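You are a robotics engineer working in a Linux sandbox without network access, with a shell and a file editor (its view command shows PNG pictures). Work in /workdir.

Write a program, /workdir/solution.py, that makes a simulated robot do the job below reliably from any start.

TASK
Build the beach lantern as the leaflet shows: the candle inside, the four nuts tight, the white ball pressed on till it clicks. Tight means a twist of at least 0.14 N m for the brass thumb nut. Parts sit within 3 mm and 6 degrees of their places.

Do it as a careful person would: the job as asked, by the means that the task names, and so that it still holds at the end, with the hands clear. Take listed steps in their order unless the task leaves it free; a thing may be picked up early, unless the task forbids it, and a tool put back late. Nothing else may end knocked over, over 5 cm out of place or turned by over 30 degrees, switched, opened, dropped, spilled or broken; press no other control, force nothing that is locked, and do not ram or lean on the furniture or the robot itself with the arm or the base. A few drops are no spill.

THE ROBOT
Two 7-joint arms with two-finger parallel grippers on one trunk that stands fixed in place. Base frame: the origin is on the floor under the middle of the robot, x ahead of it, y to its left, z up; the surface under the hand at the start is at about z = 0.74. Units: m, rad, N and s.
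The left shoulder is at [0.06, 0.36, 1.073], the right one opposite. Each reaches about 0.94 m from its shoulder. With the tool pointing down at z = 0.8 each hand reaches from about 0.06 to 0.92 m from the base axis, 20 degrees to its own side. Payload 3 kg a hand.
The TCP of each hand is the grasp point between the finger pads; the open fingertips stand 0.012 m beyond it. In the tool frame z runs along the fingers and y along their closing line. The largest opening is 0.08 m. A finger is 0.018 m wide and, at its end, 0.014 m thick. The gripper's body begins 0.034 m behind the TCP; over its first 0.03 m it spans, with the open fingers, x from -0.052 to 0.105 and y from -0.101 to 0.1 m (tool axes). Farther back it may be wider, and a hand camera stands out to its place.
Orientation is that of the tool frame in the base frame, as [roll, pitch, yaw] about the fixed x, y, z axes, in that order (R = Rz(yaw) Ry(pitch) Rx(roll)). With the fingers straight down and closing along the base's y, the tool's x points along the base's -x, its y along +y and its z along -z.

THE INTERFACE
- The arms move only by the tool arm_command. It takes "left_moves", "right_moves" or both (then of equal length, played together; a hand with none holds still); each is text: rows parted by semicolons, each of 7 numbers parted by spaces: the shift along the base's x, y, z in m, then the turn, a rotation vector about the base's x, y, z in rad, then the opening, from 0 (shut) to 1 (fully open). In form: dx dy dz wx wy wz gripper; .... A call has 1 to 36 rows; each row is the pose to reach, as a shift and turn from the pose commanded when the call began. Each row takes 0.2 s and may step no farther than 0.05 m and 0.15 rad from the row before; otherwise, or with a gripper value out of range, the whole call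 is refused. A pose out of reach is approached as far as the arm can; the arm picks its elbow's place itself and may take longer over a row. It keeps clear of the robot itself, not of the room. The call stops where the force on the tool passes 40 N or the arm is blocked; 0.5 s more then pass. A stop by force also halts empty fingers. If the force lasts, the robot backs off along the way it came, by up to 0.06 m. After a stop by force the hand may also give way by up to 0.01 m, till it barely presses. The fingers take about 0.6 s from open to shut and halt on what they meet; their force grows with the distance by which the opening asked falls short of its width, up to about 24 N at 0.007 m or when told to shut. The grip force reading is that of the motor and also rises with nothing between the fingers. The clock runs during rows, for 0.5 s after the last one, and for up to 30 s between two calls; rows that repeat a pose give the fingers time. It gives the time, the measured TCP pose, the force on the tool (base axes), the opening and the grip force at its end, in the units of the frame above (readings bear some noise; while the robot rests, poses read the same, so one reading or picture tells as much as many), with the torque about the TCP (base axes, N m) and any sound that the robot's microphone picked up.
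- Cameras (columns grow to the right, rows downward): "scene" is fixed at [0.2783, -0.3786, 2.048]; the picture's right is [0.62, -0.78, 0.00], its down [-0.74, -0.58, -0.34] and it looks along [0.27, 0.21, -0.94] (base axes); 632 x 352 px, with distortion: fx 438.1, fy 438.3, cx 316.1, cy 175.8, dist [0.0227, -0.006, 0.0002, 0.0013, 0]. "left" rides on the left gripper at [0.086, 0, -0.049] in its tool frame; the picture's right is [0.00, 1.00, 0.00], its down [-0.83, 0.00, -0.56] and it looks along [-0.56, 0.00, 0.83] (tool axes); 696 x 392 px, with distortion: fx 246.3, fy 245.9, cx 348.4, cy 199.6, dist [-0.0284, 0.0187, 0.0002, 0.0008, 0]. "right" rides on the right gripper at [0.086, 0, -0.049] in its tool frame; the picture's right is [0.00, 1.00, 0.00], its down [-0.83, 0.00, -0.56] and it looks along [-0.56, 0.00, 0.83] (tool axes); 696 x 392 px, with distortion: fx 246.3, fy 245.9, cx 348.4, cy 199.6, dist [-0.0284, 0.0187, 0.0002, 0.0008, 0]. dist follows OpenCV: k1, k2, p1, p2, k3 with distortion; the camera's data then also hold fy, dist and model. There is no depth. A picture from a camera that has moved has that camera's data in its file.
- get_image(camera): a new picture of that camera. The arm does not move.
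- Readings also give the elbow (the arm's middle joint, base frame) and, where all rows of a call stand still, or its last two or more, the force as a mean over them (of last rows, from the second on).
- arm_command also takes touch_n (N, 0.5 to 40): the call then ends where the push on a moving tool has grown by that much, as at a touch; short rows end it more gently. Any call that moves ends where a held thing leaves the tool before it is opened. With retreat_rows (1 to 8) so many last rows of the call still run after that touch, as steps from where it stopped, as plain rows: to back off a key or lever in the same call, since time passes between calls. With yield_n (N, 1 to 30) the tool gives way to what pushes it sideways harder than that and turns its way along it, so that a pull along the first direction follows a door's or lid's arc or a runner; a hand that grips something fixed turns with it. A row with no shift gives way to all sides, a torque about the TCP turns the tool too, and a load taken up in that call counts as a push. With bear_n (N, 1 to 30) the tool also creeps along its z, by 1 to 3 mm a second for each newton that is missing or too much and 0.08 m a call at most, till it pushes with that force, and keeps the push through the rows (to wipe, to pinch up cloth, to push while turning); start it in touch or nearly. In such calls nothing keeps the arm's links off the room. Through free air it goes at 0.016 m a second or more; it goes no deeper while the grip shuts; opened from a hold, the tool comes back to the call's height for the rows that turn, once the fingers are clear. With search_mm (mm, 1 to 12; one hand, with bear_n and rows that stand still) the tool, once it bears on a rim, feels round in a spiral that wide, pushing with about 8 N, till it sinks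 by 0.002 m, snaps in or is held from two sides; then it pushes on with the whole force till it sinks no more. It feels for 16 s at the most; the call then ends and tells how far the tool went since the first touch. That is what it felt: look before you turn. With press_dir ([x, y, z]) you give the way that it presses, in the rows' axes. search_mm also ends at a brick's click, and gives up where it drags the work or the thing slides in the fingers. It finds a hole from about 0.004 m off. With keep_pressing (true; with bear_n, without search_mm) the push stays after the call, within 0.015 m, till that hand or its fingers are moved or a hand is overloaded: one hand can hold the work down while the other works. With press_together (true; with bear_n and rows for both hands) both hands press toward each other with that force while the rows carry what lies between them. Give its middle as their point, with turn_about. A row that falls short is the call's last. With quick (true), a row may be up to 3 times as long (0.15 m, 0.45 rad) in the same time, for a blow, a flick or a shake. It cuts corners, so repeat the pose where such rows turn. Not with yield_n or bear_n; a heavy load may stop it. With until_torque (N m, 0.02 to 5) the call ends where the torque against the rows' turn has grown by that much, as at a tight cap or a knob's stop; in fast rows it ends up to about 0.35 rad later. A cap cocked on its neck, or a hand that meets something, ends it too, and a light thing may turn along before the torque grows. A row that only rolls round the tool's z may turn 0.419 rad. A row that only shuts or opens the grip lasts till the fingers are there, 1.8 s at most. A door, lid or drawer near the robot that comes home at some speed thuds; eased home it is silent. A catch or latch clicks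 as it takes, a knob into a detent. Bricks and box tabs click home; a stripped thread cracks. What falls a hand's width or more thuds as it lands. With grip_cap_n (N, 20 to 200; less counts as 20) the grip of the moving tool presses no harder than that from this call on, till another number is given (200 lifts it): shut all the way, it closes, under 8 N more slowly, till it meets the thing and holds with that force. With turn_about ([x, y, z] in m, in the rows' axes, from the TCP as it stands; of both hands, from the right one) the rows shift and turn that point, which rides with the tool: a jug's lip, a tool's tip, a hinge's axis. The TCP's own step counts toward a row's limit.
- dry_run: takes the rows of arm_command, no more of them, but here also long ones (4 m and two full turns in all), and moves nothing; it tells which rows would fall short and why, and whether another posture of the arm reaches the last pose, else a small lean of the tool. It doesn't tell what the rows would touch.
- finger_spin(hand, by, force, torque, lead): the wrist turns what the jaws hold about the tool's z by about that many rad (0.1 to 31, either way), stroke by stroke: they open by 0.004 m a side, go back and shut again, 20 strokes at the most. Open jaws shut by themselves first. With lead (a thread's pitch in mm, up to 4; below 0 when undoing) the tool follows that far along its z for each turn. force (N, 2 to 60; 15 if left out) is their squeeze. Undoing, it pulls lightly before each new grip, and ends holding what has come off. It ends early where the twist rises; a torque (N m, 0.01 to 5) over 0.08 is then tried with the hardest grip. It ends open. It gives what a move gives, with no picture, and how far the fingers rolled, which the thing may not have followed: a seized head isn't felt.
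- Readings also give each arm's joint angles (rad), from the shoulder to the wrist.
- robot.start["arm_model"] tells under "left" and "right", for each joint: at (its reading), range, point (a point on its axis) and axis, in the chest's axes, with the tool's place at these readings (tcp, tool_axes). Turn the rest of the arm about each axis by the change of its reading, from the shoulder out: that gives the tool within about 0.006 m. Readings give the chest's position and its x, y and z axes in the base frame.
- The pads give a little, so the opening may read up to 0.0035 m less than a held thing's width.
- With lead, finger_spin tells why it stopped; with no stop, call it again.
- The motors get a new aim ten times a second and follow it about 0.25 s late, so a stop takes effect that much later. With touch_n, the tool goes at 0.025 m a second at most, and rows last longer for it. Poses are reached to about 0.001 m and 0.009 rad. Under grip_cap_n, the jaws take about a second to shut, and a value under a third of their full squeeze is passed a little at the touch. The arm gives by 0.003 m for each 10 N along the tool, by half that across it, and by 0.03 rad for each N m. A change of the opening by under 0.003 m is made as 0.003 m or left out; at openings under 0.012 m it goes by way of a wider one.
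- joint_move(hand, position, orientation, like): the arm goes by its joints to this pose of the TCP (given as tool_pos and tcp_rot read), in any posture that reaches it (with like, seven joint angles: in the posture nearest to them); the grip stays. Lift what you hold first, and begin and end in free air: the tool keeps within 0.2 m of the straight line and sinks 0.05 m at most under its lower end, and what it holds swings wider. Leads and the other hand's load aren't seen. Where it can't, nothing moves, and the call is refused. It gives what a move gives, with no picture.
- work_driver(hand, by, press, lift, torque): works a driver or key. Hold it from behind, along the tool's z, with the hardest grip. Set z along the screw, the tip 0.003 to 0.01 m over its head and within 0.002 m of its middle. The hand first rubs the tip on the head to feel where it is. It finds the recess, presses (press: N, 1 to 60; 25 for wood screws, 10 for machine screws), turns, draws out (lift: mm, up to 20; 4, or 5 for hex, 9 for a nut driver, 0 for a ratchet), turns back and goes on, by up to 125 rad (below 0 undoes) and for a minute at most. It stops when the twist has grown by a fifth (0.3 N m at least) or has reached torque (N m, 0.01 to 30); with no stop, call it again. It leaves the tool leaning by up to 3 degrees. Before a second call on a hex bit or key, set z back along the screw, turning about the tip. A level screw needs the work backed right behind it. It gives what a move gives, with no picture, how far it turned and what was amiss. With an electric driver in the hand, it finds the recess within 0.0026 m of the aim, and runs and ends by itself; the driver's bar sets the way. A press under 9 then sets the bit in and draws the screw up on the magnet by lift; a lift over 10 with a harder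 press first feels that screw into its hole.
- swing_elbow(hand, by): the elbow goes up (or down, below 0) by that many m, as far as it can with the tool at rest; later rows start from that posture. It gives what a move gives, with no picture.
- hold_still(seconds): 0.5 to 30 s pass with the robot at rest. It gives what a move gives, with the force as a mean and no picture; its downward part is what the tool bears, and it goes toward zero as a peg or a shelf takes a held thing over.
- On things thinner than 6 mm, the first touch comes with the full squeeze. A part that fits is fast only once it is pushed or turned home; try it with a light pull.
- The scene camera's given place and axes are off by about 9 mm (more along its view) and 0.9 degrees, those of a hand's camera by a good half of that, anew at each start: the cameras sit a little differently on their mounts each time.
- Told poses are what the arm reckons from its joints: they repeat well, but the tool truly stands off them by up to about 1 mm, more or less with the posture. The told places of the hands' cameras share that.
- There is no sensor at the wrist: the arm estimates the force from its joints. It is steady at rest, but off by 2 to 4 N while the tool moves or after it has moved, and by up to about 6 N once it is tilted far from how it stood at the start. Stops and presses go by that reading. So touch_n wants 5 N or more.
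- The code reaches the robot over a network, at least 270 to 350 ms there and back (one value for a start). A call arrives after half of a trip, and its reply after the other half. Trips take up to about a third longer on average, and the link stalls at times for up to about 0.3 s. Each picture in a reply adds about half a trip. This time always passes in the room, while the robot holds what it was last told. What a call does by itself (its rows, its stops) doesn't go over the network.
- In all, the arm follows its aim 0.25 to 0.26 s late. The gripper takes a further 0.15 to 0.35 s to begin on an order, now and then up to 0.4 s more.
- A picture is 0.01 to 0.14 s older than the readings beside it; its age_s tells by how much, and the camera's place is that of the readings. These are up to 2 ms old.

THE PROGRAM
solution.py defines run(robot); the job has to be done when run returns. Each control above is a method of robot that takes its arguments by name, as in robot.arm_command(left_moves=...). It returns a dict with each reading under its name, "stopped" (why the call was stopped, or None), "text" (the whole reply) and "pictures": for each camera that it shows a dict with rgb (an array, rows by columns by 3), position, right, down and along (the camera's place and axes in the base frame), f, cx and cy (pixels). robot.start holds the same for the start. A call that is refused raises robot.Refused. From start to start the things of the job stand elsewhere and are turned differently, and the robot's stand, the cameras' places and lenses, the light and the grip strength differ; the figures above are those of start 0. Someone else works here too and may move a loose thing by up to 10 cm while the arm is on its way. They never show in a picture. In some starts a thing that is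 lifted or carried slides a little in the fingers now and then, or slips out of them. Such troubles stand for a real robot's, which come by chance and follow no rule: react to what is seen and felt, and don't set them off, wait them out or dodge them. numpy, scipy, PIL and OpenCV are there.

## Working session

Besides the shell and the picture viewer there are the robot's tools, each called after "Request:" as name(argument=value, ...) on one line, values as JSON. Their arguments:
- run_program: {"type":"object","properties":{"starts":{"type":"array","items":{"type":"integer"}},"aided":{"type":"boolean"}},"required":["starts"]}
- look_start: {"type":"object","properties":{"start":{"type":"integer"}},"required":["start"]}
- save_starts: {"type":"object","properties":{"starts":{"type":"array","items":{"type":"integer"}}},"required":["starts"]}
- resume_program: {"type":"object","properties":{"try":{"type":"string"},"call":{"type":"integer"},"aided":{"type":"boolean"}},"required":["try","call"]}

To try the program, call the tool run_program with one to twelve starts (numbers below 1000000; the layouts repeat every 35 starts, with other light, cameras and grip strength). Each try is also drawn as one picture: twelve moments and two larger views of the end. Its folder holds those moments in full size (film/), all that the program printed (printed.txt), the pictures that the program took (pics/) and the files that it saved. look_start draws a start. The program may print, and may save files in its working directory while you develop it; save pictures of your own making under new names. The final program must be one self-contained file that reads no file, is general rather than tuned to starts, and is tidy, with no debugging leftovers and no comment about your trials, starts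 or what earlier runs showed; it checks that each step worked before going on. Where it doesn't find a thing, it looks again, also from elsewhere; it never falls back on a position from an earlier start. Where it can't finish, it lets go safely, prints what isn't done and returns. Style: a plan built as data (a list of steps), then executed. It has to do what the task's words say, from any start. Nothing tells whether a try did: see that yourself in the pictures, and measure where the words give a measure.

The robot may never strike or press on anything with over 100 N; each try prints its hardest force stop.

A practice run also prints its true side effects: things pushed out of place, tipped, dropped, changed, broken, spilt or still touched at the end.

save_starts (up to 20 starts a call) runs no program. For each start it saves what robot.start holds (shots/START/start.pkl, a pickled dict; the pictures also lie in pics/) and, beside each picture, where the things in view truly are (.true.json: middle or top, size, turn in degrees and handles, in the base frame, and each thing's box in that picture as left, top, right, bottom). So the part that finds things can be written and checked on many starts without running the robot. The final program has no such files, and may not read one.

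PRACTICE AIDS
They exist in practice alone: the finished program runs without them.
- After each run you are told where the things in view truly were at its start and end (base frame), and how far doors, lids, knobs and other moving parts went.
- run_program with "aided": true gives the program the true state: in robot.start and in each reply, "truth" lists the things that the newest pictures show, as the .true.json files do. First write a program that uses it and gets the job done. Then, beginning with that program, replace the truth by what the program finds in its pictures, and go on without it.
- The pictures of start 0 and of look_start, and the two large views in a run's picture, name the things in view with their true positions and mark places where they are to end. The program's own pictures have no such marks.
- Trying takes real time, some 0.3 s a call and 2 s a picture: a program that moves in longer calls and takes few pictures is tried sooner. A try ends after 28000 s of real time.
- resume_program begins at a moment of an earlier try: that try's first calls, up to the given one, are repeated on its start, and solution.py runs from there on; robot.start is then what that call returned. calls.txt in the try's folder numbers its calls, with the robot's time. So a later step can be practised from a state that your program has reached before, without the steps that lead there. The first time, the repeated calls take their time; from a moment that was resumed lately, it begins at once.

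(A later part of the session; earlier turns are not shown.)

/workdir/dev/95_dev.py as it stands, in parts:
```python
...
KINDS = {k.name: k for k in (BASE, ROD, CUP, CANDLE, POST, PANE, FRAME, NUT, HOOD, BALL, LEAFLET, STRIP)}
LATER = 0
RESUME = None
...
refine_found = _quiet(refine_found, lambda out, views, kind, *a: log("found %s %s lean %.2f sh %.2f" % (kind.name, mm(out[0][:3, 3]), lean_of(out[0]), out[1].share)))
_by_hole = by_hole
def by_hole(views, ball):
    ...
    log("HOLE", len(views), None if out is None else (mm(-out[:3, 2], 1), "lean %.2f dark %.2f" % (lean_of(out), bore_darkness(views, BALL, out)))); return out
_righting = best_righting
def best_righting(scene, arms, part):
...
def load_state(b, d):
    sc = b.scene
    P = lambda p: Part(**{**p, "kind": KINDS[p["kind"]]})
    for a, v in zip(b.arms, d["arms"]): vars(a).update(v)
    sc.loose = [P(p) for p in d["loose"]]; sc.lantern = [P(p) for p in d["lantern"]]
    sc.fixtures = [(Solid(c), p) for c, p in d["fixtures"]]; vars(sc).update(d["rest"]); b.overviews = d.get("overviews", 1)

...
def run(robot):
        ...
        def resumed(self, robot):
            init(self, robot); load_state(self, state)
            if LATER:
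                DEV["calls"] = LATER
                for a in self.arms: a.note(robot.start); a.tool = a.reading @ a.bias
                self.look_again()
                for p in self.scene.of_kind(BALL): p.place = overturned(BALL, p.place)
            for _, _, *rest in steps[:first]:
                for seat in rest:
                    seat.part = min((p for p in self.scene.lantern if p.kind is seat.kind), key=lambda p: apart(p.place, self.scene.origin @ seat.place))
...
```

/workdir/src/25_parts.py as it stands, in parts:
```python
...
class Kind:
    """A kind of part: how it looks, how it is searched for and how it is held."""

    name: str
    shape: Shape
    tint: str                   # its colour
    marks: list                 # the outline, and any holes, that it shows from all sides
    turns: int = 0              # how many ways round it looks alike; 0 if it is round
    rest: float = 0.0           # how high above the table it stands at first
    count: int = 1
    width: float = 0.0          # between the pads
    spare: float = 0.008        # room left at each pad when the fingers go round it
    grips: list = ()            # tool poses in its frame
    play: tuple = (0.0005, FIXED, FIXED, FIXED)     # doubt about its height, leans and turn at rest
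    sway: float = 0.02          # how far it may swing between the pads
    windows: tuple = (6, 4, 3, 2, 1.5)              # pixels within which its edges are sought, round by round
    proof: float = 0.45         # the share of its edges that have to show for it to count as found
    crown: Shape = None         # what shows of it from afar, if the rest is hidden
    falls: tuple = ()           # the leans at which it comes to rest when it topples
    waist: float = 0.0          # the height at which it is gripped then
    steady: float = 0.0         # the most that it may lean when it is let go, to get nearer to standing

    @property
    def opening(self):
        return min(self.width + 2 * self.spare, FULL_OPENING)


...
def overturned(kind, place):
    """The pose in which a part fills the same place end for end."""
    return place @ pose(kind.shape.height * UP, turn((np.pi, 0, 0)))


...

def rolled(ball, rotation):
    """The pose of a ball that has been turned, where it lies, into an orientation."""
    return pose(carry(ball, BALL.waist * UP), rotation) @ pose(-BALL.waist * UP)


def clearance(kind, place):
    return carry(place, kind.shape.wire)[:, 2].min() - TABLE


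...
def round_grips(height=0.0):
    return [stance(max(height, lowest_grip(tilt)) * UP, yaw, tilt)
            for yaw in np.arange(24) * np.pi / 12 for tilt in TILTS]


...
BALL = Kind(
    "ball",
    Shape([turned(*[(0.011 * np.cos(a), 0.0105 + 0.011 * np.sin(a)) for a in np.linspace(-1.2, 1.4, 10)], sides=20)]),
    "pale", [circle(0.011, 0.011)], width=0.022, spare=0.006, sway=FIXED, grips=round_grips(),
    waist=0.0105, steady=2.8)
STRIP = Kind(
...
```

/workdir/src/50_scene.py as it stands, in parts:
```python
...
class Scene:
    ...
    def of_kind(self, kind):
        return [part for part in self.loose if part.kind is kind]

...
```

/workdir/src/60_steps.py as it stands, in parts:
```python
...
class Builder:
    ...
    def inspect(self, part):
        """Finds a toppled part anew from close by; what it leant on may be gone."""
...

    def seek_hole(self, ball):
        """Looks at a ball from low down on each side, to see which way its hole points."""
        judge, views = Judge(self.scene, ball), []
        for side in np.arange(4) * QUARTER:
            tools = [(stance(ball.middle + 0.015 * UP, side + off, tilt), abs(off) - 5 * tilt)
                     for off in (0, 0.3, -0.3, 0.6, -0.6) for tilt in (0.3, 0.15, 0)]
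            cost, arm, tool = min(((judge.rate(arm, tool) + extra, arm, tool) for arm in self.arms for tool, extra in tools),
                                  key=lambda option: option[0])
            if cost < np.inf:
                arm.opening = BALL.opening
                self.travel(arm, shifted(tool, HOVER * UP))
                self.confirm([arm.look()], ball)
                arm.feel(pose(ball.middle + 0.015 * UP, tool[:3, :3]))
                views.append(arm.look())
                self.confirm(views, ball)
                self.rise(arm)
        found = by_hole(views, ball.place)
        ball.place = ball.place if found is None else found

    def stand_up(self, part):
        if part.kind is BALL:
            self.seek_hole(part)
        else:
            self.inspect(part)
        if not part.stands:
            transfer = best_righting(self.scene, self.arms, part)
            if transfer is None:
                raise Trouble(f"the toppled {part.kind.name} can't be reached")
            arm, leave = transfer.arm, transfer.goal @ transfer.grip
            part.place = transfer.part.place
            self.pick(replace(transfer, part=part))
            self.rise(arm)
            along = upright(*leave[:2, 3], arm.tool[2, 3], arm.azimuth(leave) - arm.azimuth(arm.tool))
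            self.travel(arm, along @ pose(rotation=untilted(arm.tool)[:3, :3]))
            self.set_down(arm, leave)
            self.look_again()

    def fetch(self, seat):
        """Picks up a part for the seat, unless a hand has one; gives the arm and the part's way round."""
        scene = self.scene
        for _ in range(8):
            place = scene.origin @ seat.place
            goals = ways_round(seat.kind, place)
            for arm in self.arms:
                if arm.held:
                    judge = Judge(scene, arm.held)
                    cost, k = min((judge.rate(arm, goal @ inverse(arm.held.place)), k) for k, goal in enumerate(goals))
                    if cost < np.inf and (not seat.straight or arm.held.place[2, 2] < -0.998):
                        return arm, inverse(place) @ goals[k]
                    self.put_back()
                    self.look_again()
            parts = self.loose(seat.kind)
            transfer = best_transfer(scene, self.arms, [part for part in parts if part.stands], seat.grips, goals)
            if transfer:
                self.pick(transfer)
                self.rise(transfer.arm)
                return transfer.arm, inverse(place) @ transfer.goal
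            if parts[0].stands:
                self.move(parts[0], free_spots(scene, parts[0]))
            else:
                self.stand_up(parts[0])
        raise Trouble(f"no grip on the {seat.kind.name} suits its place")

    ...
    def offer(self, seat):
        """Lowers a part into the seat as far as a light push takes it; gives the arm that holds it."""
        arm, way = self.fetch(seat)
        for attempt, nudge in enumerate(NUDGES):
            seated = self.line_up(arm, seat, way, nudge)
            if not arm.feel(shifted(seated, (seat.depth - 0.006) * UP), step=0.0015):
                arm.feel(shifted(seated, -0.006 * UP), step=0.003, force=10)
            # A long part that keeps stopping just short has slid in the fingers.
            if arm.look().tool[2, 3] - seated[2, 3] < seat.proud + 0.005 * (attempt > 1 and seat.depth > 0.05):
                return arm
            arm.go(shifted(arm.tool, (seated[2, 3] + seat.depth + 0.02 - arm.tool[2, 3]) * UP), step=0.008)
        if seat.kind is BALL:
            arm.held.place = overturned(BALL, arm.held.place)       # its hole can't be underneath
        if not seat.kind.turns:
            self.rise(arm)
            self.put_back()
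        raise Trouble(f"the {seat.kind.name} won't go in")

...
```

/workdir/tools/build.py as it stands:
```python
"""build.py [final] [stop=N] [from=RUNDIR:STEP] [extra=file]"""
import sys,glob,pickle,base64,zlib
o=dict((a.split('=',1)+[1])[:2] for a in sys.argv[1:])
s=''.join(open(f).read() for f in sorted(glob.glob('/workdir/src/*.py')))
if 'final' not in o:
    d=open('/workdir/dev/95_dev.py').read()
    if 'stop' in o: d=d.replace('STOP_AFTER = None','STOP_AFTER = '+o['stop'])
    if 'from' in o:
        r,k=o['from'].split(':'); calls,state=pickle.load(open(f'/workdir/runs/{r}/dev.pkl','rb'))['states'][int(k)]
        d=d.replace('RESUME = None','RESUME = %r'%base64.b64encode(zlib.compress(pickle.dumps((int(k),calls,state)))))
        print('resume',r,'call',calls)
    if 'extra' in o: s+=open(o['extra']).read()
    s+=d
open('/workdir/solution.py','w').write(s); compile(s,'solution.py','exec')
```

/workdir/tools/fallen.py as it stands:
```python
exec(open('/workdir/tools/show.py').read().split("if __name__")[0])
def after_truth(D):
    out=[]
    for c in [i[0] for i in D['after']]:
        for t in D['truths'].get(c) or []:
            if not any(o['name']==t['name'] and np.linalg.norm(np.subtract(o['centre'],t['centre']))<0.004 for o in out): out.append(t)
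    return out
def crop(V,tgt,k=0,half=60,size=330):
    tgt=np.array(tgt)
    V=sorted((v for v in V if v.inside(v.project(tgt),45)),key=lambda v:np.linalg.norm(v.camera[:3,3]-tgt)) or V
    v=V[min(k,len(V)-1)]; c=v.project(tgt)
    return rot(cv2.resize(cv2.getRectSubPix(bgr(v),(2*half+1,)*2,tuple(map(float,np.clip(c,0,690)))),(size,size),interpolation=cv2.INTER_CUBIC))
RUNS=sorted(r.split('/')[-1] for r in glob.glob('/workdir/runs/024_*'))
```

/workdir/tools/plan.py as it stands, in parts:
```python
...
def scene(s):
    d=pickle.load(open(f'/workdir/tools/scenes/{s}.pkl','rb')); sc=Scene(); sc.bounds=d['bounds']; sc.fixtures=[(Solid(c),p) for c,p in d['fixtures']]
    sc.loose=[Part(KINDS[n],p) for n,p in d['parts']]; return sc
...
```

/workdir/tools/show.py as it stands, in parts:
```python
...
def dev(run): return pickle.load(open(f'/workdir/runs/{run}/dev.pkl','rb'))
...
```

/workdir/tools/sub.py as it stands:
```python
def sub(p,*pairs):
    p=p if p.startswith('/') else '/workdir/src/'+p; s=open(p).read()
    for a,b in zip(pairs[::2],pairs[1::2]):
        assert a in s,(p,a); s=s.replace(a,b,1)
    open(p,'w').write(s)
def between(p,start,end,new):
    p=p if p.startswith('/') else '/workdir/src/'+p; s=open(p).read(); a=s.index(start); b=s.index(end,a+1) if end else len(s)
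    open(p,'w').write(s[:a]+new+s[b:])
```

```bash
cd /workdir; python3 - <<'E'
exec(open('/workdir/tools/sub.py').read())
sub('/workdir/dev/95_dev.py','''            init(self, robot); load_state(self, state)
''','''            pics = {h: robot.get_image(camera=h) for h in ("left", "right")}
            robot.start = {**pics["right"], "pictures": {h: r["pictures"][h] for h, r in pics.items()}}
            init(self, robot); load_state(self, state)
''')
E
python3 tools/build.py from=026_start163:22; sed -i 's/^LATER = 0/LATER = 587/' solution.py
```

```text
resume 026_start163 call 555
```

Request:
resume_program(try="026_start163", call=587)

```text
start 163: the program crashed; ended at 1785 s after 2 calls; force stops 0; side effects: none; picture: runs/027_start163/film.png
truly, at the start (base frame, m): lantern base middle [0.626, -0.112, 0.809], turned 144.0 degrees; grooved post middle [0.624, 0.028, 0.802], turned -90.0 degrees; sea-glass pane middle [0.742, 0.092, 0.795], turned 5.0 degrees; grooved post middle [0.623, 0.078, 0.802], turned -90.0 degrees; sea-glass pane middle [0.737, 0.142, 0.795], turned 5.0 degrees; grooved post middle [0.623, 0.128, 0.802], turned -90.0 degrees; sea-glass pane middle [0.733, 0.191, 0.795], turned 5.0 degrees; grooved post middle [0.623, 0.178, 0.802], turned -90.0 degrees; sea-glass pane middle [0.728, 0.241, 0.795], turned 5.0 degrees; brass candle cup middle [0.605, -0.273, 0.749], turned -89.0 degrees; cream votive candle middle [0.46, -0.195, 0.769], turned 84.0 degrees; top frame middle [0.726, -0.312, 0.745], turned -95.0 degrees; copper hood middle [0.729, -0.453, 0.768], turned -132.0 degrees; brass thumb nut middle [0.473, 0.104, 0.746], turned 139.0 degrees; brass thumb nut middle [0.78, -0.243, 0.75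], turned 22.0 degrees; brass thumb nut middle [0.474, -0.417, 0.746], turned -70.0 degrees
truly, at the end (base frame, m): lantern base middle [0.469, -0.062, 0.809], turned 167.0 degrees; grooved post middle [0.412, -0.097, 0.808], turned -13.0 degrees; sea-glass pane middle [0.48, -0.017, 0.809], turned -14.0 degrees; grooved post middle [0.434, -0.005, 0.808], turned -103.0 degrees; sea-glass pane middle [0.459, -0.108, 0.809], turned -13.0 degrees; grooved post middle [0.525, -0.027, 0.808], turned 167.0 degrees; grooved post middle [0.504, -0.119, 0.808], turned 76.0 degrees; sea-glass pane middle [0.424, -0.051, 0.809], turned -103.0 degrees; top frame middle [0.468, -0.062, 0.865], turned -103.0 degrees; copper hood middle [0.469, -0.061, 0.891], turned -86.0 degrees; brass thumb nut middle [0.504, -0.119, 0.876], turned 104.0 degrees; brass thumb nut middle [0.525, -0.027, 0.876], turned 59.0 degrees; brass thumb nut middle [0.434, -0.006, 0.876], turned -41.0 degrees; brass thumb nut middle [0.412, -0.098, 0.876], turned 95.0 degrees; white ball middle [0.694, -0.215, 0.75], turned -136.0 degrees
Traceback (most recent call last):
  File "solution.py", line 2130, in run
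    _run(Counted(robot))
    ~~~~^^^^^^^^^^^^^^^^
  File "solution.py", line 1962, in run
    builder = Builder(robot)
  File "solution.py", line 2119, in resumed
    init(self, robot); load_state(self, state)
    ~~~~^^^^^^^^^^^^^
  File "solution.py", line 1493, in __init__
    self.arms = [Arm(robot, "left"), Arm(robot, "right")]
                 ~~~^^^^^^^^^^^^^^^
  File "solution.py", line 942, in __init__
    self.note(robot.start)
    ~~~~~~~~~^^^^^^^^^^^^^
  File "solution.py", line 950, in note
    self.reading = pose(reply[self.name + "_tool_pos"],
                        ~~~~~^^^^^^^^^^^^^^^^^^^^^^^^^
KeyError: 'left_tool_pos'
```

```bash
cd /workdir; python3 - <<'E'
exec(open('/workdir/tools/sub.py').read())
sub('/workdir/dev/95_dev.py','''robot.start = {**pics["right"], ''','''robot.start = {**robot.robot.hold_still(seconds=0.5), ''')
E
python3 tools/build.py from=026_start163:22; sed -i 's/^LATER = 0/LATER = 587/' solution.py; cut -c1-170 /tmp/plan.txt | grep -E "FAIL|UNEASY|Trace|right" ; wc -l /tmp/plan.txt
```

```text
resume 026_start163 call 555
5 site 0.49,0.05|nut r26.9/10|right 89>90|nut r8.8/9|right 90>32|hood r3.5/30 17s
12 site 0.44,-0.08|nut r2.2/23|right 31>0|move nut 0.90,-0.30|nut r3.6/17|move ball 0.85,-0.37 17s
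18 site 0.51,0.01|move nut 0.78,0.03|nut l4.0/4|move nut 0.86,-0.01|nut r6.9/13|nut r2.5/30|right 30>0|hood r3.4/17 21s
23 move nut 0.52,0.01|site 0.47,-0.03|nut r8.6/5|right 35>23 12s
31 move nut 0.47,0.03|site 0.48,0.04|move ndle 0.90,-0.37|ndle r3.6/5|nut l9.2/6|right 89>40 21s
35 /tmp/plan.txt
```

Request:
resume_program(try="026_start163", call=587)

```text
start 163: the program ran to its end; ended at 4345 s after 1091 calls; force stops 0; side effects: none; picture: runs/028_start163/film.png
truly, at the start (base frame, m): lantern base middle [0.626, -0.112, 0.809], turned 144.0 degrees; grooved post middle [0.624, 0.028, 0.802], turned -90.0 degrees; sea-glass pane middle [0.742, 0.092, 0.795], turned 5.0 degrees; grooved post middle [0.623, 0.078, 0.802], turned -90.0 degrees; sea-glass pane middle [0.737, 0.142, 0.795], turned 5.0 degrees; grooved post middle [0.623, 0.128, 0.802], turned -90.0 degrees; sea-glass pane middle [0.733, 0.191, 0.795], turned 5.0 degrees; grooved post middle [0.623, 0.178, 0.802], turned -90.0 degrees; sea-glass pane middle [0.728, 0.241, 0.795], turned 5.0 degrees; brass candle cup middle [0.605, -0.273, 0.749], turned -89.0 degrees; cream votive candle middle [0.46, -0.195, 0.769], turned 84.0 degrees; top frame middle [0.726, -0.312, 0.745], turned -95.0 degrees; copper hood middle [0.729, -0.453, 0.768], turned -132.0 degrees; brass thumb nut middle [0.473, 0.104, 0.746], turned 139.0 degrees; brass thumb nut middle [0.78, -0.243, 0.75], turned 22.0 degrees; brass thumb nut middle [0.474, -0.417, 0.746], turned -70.0 degrees
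truly, at the end (base frame, m): lantern base middle [0.469, -0.062, 0.809], turned 167.0 degrees; grooved post middle [0.412, -0.097, 0.808], turned -13.0 degrees; sea-glass pane middle [0.48, -0.017, 0.809], turned -14.0 degrees; grooved post middle [0.434, -0.005, 0.808], turned -103.0 degrees; sea-glass pane middle [0.459, -0.108, 0.809], turned -13.0 degrees; grooved post middle [0.525, -0.027, 0.808], turned 167.0 degrees; grooved post middle [0.504, -0.119, 0.808], turned 76.0 degrees; sea-glass pane middle [0.424, -0.051, 0.809], turned -103.0 degrees; top frame middle [0.468, -0.062, 0.865], turned -103.0 degrees; copper hood middle [0.469, -0.061, 0.891], turned -86.0 degrees; brass thumb nut middle [0.504, -0.119, 0.876], turned 104.0 degrees; brass thumb nut middle [0.525, -0.027, 0.876], turned 59.0 degrees; brass thumb nut middle [0.434, -0.006, 0.876], turned -41.0 degrees; brass thumb nut middle [0.412, -0.098, 0.876], turned 95.0 degrees; white ball middle [0.651, -0.071, 0.75], turned 112.0 degrees
Could not set the ball on the hood's pin: the right hand was stopped on its way.
Could not set the ball on the hood's pin: the ball won't go in.
Could not set the ball on the hood's pin: no grip on the ball suits its place.
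Could not set the ball on the hood's pin: the ball is not where it was.
Could not set the ball on the hood's pin: the ball is not where it was.
Could not set the ball on the hood's pin: the ball won't go in.
Not done: set the ball on the hood's pin; press the ball till it clicks.
```

```bash
cd /workdir; grep -E "HOLE|RIGHTING|RAISED|FOUND|left the tool" runs/028_start163/log.txt | cut -c1-215 | head -50; cat > /tmp/v.py <<'E'
exec(open('/workdir/tools/fallen.py').read())
run='028_start163'; D=dev(run); rows=[]
calls=[int(l.split()[0]) for l in open(f'/workdir/runs/{run}/calls.txt') if 'get_image' in l]
print(calls[-3:], D['calls'])
E
python3 /tmp/v.py; ls runs/028_start163/pics | wc -l
```

```text
[610 1832] FOUND ball:694,-216
[633 1897] HOLE 4 ('0.9,0,0.4', 'lean 1.94 dark 0.66')
[633 1897] RIGHTING ball right cost 11.2 lean 1.94>1.20 | 693.8,-212.6,753.8 z 0,0,-1 bend 0.58 roll 0.00 turn -1.07 | 620,-192,756.7 z -0.6,0.3,-0.7 bend 1.36 roll 0.45 turn -1.23
[642 1919] R  {} 621.1,-192.8,793.1 F 0.4,-3.4,2.3 gap 0.0 stopped in row 10 (right hand): the held thing left the tool; the commanded pose is now the measured one {'heard': 'thud'}
[642 1919] RAISED Trouble('the right hand was stopped on its way')
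[670 1976] FOUND ball:618,-195
[736 2084] RAISED Trouble("the ball won't go in")
[762 2139] FOUND ball/3.14:619,-195
[785 2203] HOLE 4 ('0,0,1', 'lean 3.14 dark 0.70')
[785 2203] RIGHTING ball right cost 17.0 lean 3.14>1.80 | 622,-193.7,756.7 z -0.5,0,-0.9 bend 1.24 roll 0.13 turn 2.18 | 580,-192,758.2 z -0.6,-0.4,-0.7 bend 1.57 roll 0.12 turn -0.67
[826 2306] FOUND ball/1.80:579,-196
[849 2370] HOLE 4 ('0.5,0.3,0.8', 'lean 2.50 dark 0.68')
[849 2370] RIGHTING ball right cost 14.9 lean 2.50>1.50 | 569.4,-203,756.7 z 0,0.5,-0.9 bend 0.53 roll 1.12 turn 1.50 | 560,-192,756.7 z -0.7,0,-0.7 bend 1.44 roll 0.18 turn -0.95
[889 2463] FOUND ball/1.50:566,-202
[906 2508] HOLE 3 ('0.9,-0.3,0', 'lean 1.54 dark 0.63')
[906 2508] RIGHTING ball right cost 10.3 lean 1.54>0.80 | 559.4,-195.6,753.8 z 0,0,-1 bend 0.33 roll 0.00 turn -1.44 | 560,-192,756.7 z -0.7,0,-0.7 bend 1.39 roll 0.18 turn -0.95
[945 2598] FOUND ball/0.80:547,-194
[962 2642] HOLE 3 ('0.5,-0.1,0.9', 'lean 2.66 dark 0.44')
[962 2642] RIGHTING ball right cost 16.6 lean 2.66>1.85 | 538.7,-195.5,756.7 z 0.1,0.5,-0.9 bend 0.45 roll 1.30 turn 1.48 | 560,-192,756.7 z -0.7,0,-0.7 bend 1.38 roll 0.18 turn -0.95
[999 2727] FOUND ball/1.85:555,-195
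[1011 2766] HOLE 2 ('0,-0.6,0.8', 'lean 2.50 dark 0.65')
[1011 2766] RIGHTING ball right cost 15.3 lean 2.50>1.79 | 551.6,-188.6,756.7 z -0.5,0,-0.9 bend 1.09 roll 0.15 turn 2.20 | 560,-192,756.7 z -0.7,0,-0.7 bend 1.44 roll 0.18 turn -0.95
[1050 2857] FOUND ball/1.79:565,-189
[1067 2902] HOLE 3 ('0.6,0.5,0.6', 'lean 2.18 dark 0.62')
[1067 2902] RIGHTING ball right cost 13.1 lean 2.18>1.12 | 558,-196.3,756.4 z 0.2,0.4,-0.9 bend 0.27 roll 1.09 turn 1.08 | 560,-192,756.7 z -0.7,0,-0.7 bend 1.42 roll 0.18 turn -0.95
[1104 2990] FOUND ball/1.12:557,-192
[1120 3032] HOLE 3 ('0.7,-0.5,0.5', 'lean 2.10 dark 0.72')
[1120 3032] RIGHTING ball right cost 15.2 lean 2.10>2.20 | 555.1,-184.7,756.8 z -0.6,-0.3,-0.8 bend 1.39 roll 0.04 turn -0.75 | 600,-92,757.8 z -0.4,-0.2,-0.9 bend 1.23 roll 0.03 turn 2.40
[1159 3128] FOUND ball/2.20:589,-89
[1172 3169] HOLE 2 None
[1172 3169] RIGHTING ball right cost 12.2 lean 2.21>1.03 | 594,-98.1,756.7 z -0.3,0.4,-0.9 bend 0.85 roll 0.69 turn 1.60 | 640,-192,756.7 z -0.6,0.4,-0.7 bend 1.47 roll 0.45 turn -1.25
[1210 3258] FOUND ball/1.03:624,-192
[1210 3258] RAISED Trouble('no grip on the ball suits its place')
[1233 3306] FOUND ball/1.03:624,-192
[1254 3364] RAISED Trouble('the ball is not where it was')
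[1280 3420] FOUND ball/1.01:623,-192
[1303 3484] HOLE 4 ('0.6,-0.1,0.8', 'lean 2.50 dark 0.62')
[1303 3484] RIGHTING ball right cost 15.8 lean 2.50>1.79 | 618.2,-186.1,756.7 z 0.1,0.5,-0.9 bend 0.49 roll 1.12 turn 1.32 | 580,-192,756.7 z -0.6,-0.3,-0.7 bend 1.51 roll 0.12 turn -0.67
[1343 3577] FOUND ball/1.79:585,-198
[1359 3619] RAISED Trouble('the ball is not where it was')
[1386 3680] FOUND ball/1.85:585,-198
[1408 3742] HOLE 4 ('0.9,-0.2,0.4', 'lean 2.02 dark 0.61')
[1408 3742] RIGHTING ball right cost 13.6 lean 2.02>1.20 | 574.2,-195.3,753.8 z 0,0,-1 bend 0.35 roll 0.00 turn -1.31 | 560,-192,758.8 z -0.7,0,-0.7 bend 1.51 roll 0.18 turn -0.95
[1445 3825] FOUND ball/1.20:566,-193
[1462 3870] HOLE 3 ('1,0.1,0', 'lean 1.54 dark 0.63')
[1462 3870] RIGHTING ball right cost 10.8 lean 1.54>1.07 | 558.5,-193.2,756.4 z 0.2,0.4,-0.9 bend 0.23 roll 1.09 turn 0.99 | 560,-192,758.8 z -0.7,0,-0.7 bend 1.51 roll 0.18 turn -0.95
[1500 3958] FOUND ball/1.07:562,-203
[1517 4004] HOLE 3 ('-0.3,-0.8,-0.6', 'lean 0.98 dark 0.53')
[1517 4004] RIGHTING ball right cost 5.4 lean 0.98>0.86 | 564.6,-192.6,756.8 z -0.6,-0.1,-0.8 bend 1.22 roll 0.11 turn -0.90 | 620,-72,757.6 z -0.4,0,-0.9 bend 1.09 roll 0.18 turn 2.03
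[1557 4104] FOUND ball/0.86:619,-67
[1665, 1667, 1669] 1675
712
```

```bash
cd /workdir; cp -r src /tmp/src_028_ball; cat > /tmp/e5.py <<'E'
exec(open('/workdir/tools/sub.py').read())
old=lambda f:open('/tmp/src_026/'+f).read()
for f in ('35_search.py','50_scene.py','55_planning.py'): open('/workdir/src/'+f,'w').write(old(f))
sub('25_parts.py','the most that it may lean when it is let go, to get nearer to standing','the lean from which it surely drops back onto its foot',
    '''grips=round_grips(),
    waist=0.0105, steady=2.8)''','grips=round_grips())')
between('25_parts.py','def rolled(','def clearance','')
between('60_steps.py','    def seek_hole','        if not part.stands:\n            transfer','''    def stand_up(self, part):
        self.inspect(part)
''')
sub('60_steps.py','''        if seat.kind is BALL:
            arm.held.place = overturned(BALL, arm.held.place)       # its hole can't be underneath
''','','for _ in range(8):\n            place','for _ in range(6):\n            place')
between('/workdir/dev/95_dev.py','_by_hole = by_hole','_righting = best_righting','')
sub('/workdir/dev/95_dev.py','''                for p in self.scene.of_kind(BALL): p.place = overturned(BALL, p.place)
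''','')
E
python3 /tmp/e5.py; diff -r /tmp/src_026 src; python3 tools/build.py final; python3 -m pyflakes solution.py 2>&1 | head; wc -l solution.py; grep -n -i -E "print|open\(|truth|start [0-9]|trial|debug" solution.py | grep -v footprint
for r in runs/026_*; do echo "$(basename $r) $(stat -c %y $r/solution.py | cut -c12-19) first pic $(stat -c %y $r/pics/000_left.png | cut -c12-19) last $(stat -c %y $r/pics/$(ls -t $r/pics | head -1) | cut -c12-19) film $(stat -c %y $r/film.png | cut -c12-19)"; done; stat -c '%y %n' runs/027_start163/{solution.py,film.png} runs/028_start163/{solution.py,film.png}
```

```text
diff -r /tmp/src_026/25_parts.py src/25_parts.py
112,114c112,118
< def resting(kind, place):
<     """The pose, raised or lowered till the part touches the table."""
<     return shifted(place, (TABLE - carry(place, kind.shape.wire)[:, 2].min()) * UP)
---
> def clearance(kind, place):
>     return carry(place, kind.shape.wire)[:, 2].min() - TABLE
> 
> 
> def resting(kind, place, way=UP):
>     """The pose, shifted to or fro along the way till the part touches the table."""
>     return shifted(place, -clearance(kind, place) * way / way[2])
diff -r /tmp/src_026/40_arm.py src/40_arm.py
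91c91
<         """How awkward a pose is, and the way up from it; infinite where the arm can't take it."""
---
>         """How awkward a pose is, and the way up from it; infinite if out of reach or near the other hand."""
93c93
<         if not here.possible or self.side * tool[1, 3] < -0.16:
---
>         if not here.possible or min(self.side * carry(tool, [(0, 0, 0), (0, 0, -0.207)])[:, 1]) < -0.16:
197c197
<         rolled, tight = abs(self.reply.get("fingers rolled", 0)), "torque asked for" in (self.reply["stopped"] or "")
---
>         went, tight = abs(self.reply.get("fingers rolled", 0)), "torque asked for" in (self.reply["stopped"] or "")
201c201
<         return rolled, tight
---
>         return went, tight
diff -r /tmp/src_026/60_steps.py src/60_steps.py
125,126c125,126
<     def look_again(self):
<         """Gets the hands clear and finds everything anew."""
---
>     def get_clear(self):
>         """Lifts both hands off whatever they were at, as far as they will go."""
130c130,135
<             self.rise(arm)
---
>             with contextlib.suppress(Trouble):
>                 self.rise(arm)
> 
>     def look_again(self):
>         """Gets the hands clear and finds everything anew."""
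>         self.get_clear()
148a154,155
>         if not part.stands and clearance(part.kind, place) < 0.004:
>             place = resting(part.kind, place, views[-1].camera[:3, 3] - place[:3, 3])
398,399c405,406
<             rolled, tight = self.turn_nut(arm, seat, np.clip(remaining, 2.4, 18), SNUG)
<             remaining -= rolled
---
>             went, tight = self.turn_nut(arm, seat, np.clip(remaining, 2.4, 18), SNUG)
>             remaining -= went
408,409c415,417
<             rolled, tight = self.turn_nut(arm, seat, 0.4 if torque > SNUG else 2, torque)
<             if tight and rolled < 0.35:
---
>             angle, enough = (0.4, 0.35) if torque > SNUG else (2, 0.5)
>             went, tight = self.turn_nut(arm, seat, angle, torque)
>             if tight and went < enough:
429,432c437
<         for arm in self.arms:
<             if arm.held and not arm.holds():
<                 self.let_go(arm)
<             self.rise(arm)
---
>         self.get_clear()
python3.13: No module named pyflakes
1923 solution.py
1911:            print(f"Could not {name}: {trouble}.")
1921:            print("Not done: " + "; ".join(name for name, *_ in steps[k:-1] or steps[-1:]) + ".")
1923:    print("The lantern is built.")
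026_start142 15:15:24 first pic 00:00:00 last 00:00:00 film 00:00:00
026_start145 15:14:56 first pic 00:00:00 last 00:00:00 film 00:00:00
026_start146 15:14:35 first pic 00:00:00 last 00:00:00 film 00:00:00
026_start148 15:15:26 first pic 00:00:00 last 00:00:00 film 00:00:00
026_start152 15:15:24 first pic 00:00:00 last 00:00:00 film 00:00:00
026_start154 15:14:59 first pic 00:00:00 last 00:00:00 film 00:00:00
026_start158 15:14:35 first pic 00:00:00 last 00:00:00 film 00:00:00
026_start160 15:14:35 first pic 00:00:00 last 00:00:00 film 00:00:00
026_start163 15:14:35 first pic 00:00:00 last 00:00:00 film 00:00:00
026_start166 15:14:58 first pic 00:00:00 last 00:00:00 film 00:00:00
026_start171 15:15:22 first pic 00:00:00 last 00:00:00 film 00:00:00
026_start173 15:14:57 first pic 00:00:00 last 00:00:00 film 00:00:00
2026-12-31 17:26:58.852976530 +0000 runs/027_start163/solution.py
1970-01-01 00:00:00.000000000 +0000 runs/027_start163/film.png
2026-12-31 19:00:49.150294430 +0000 runs/028_start163/solution.py
1970-01-01 00:00:00.000000000 +0000 runs/028_start163/film.png
```

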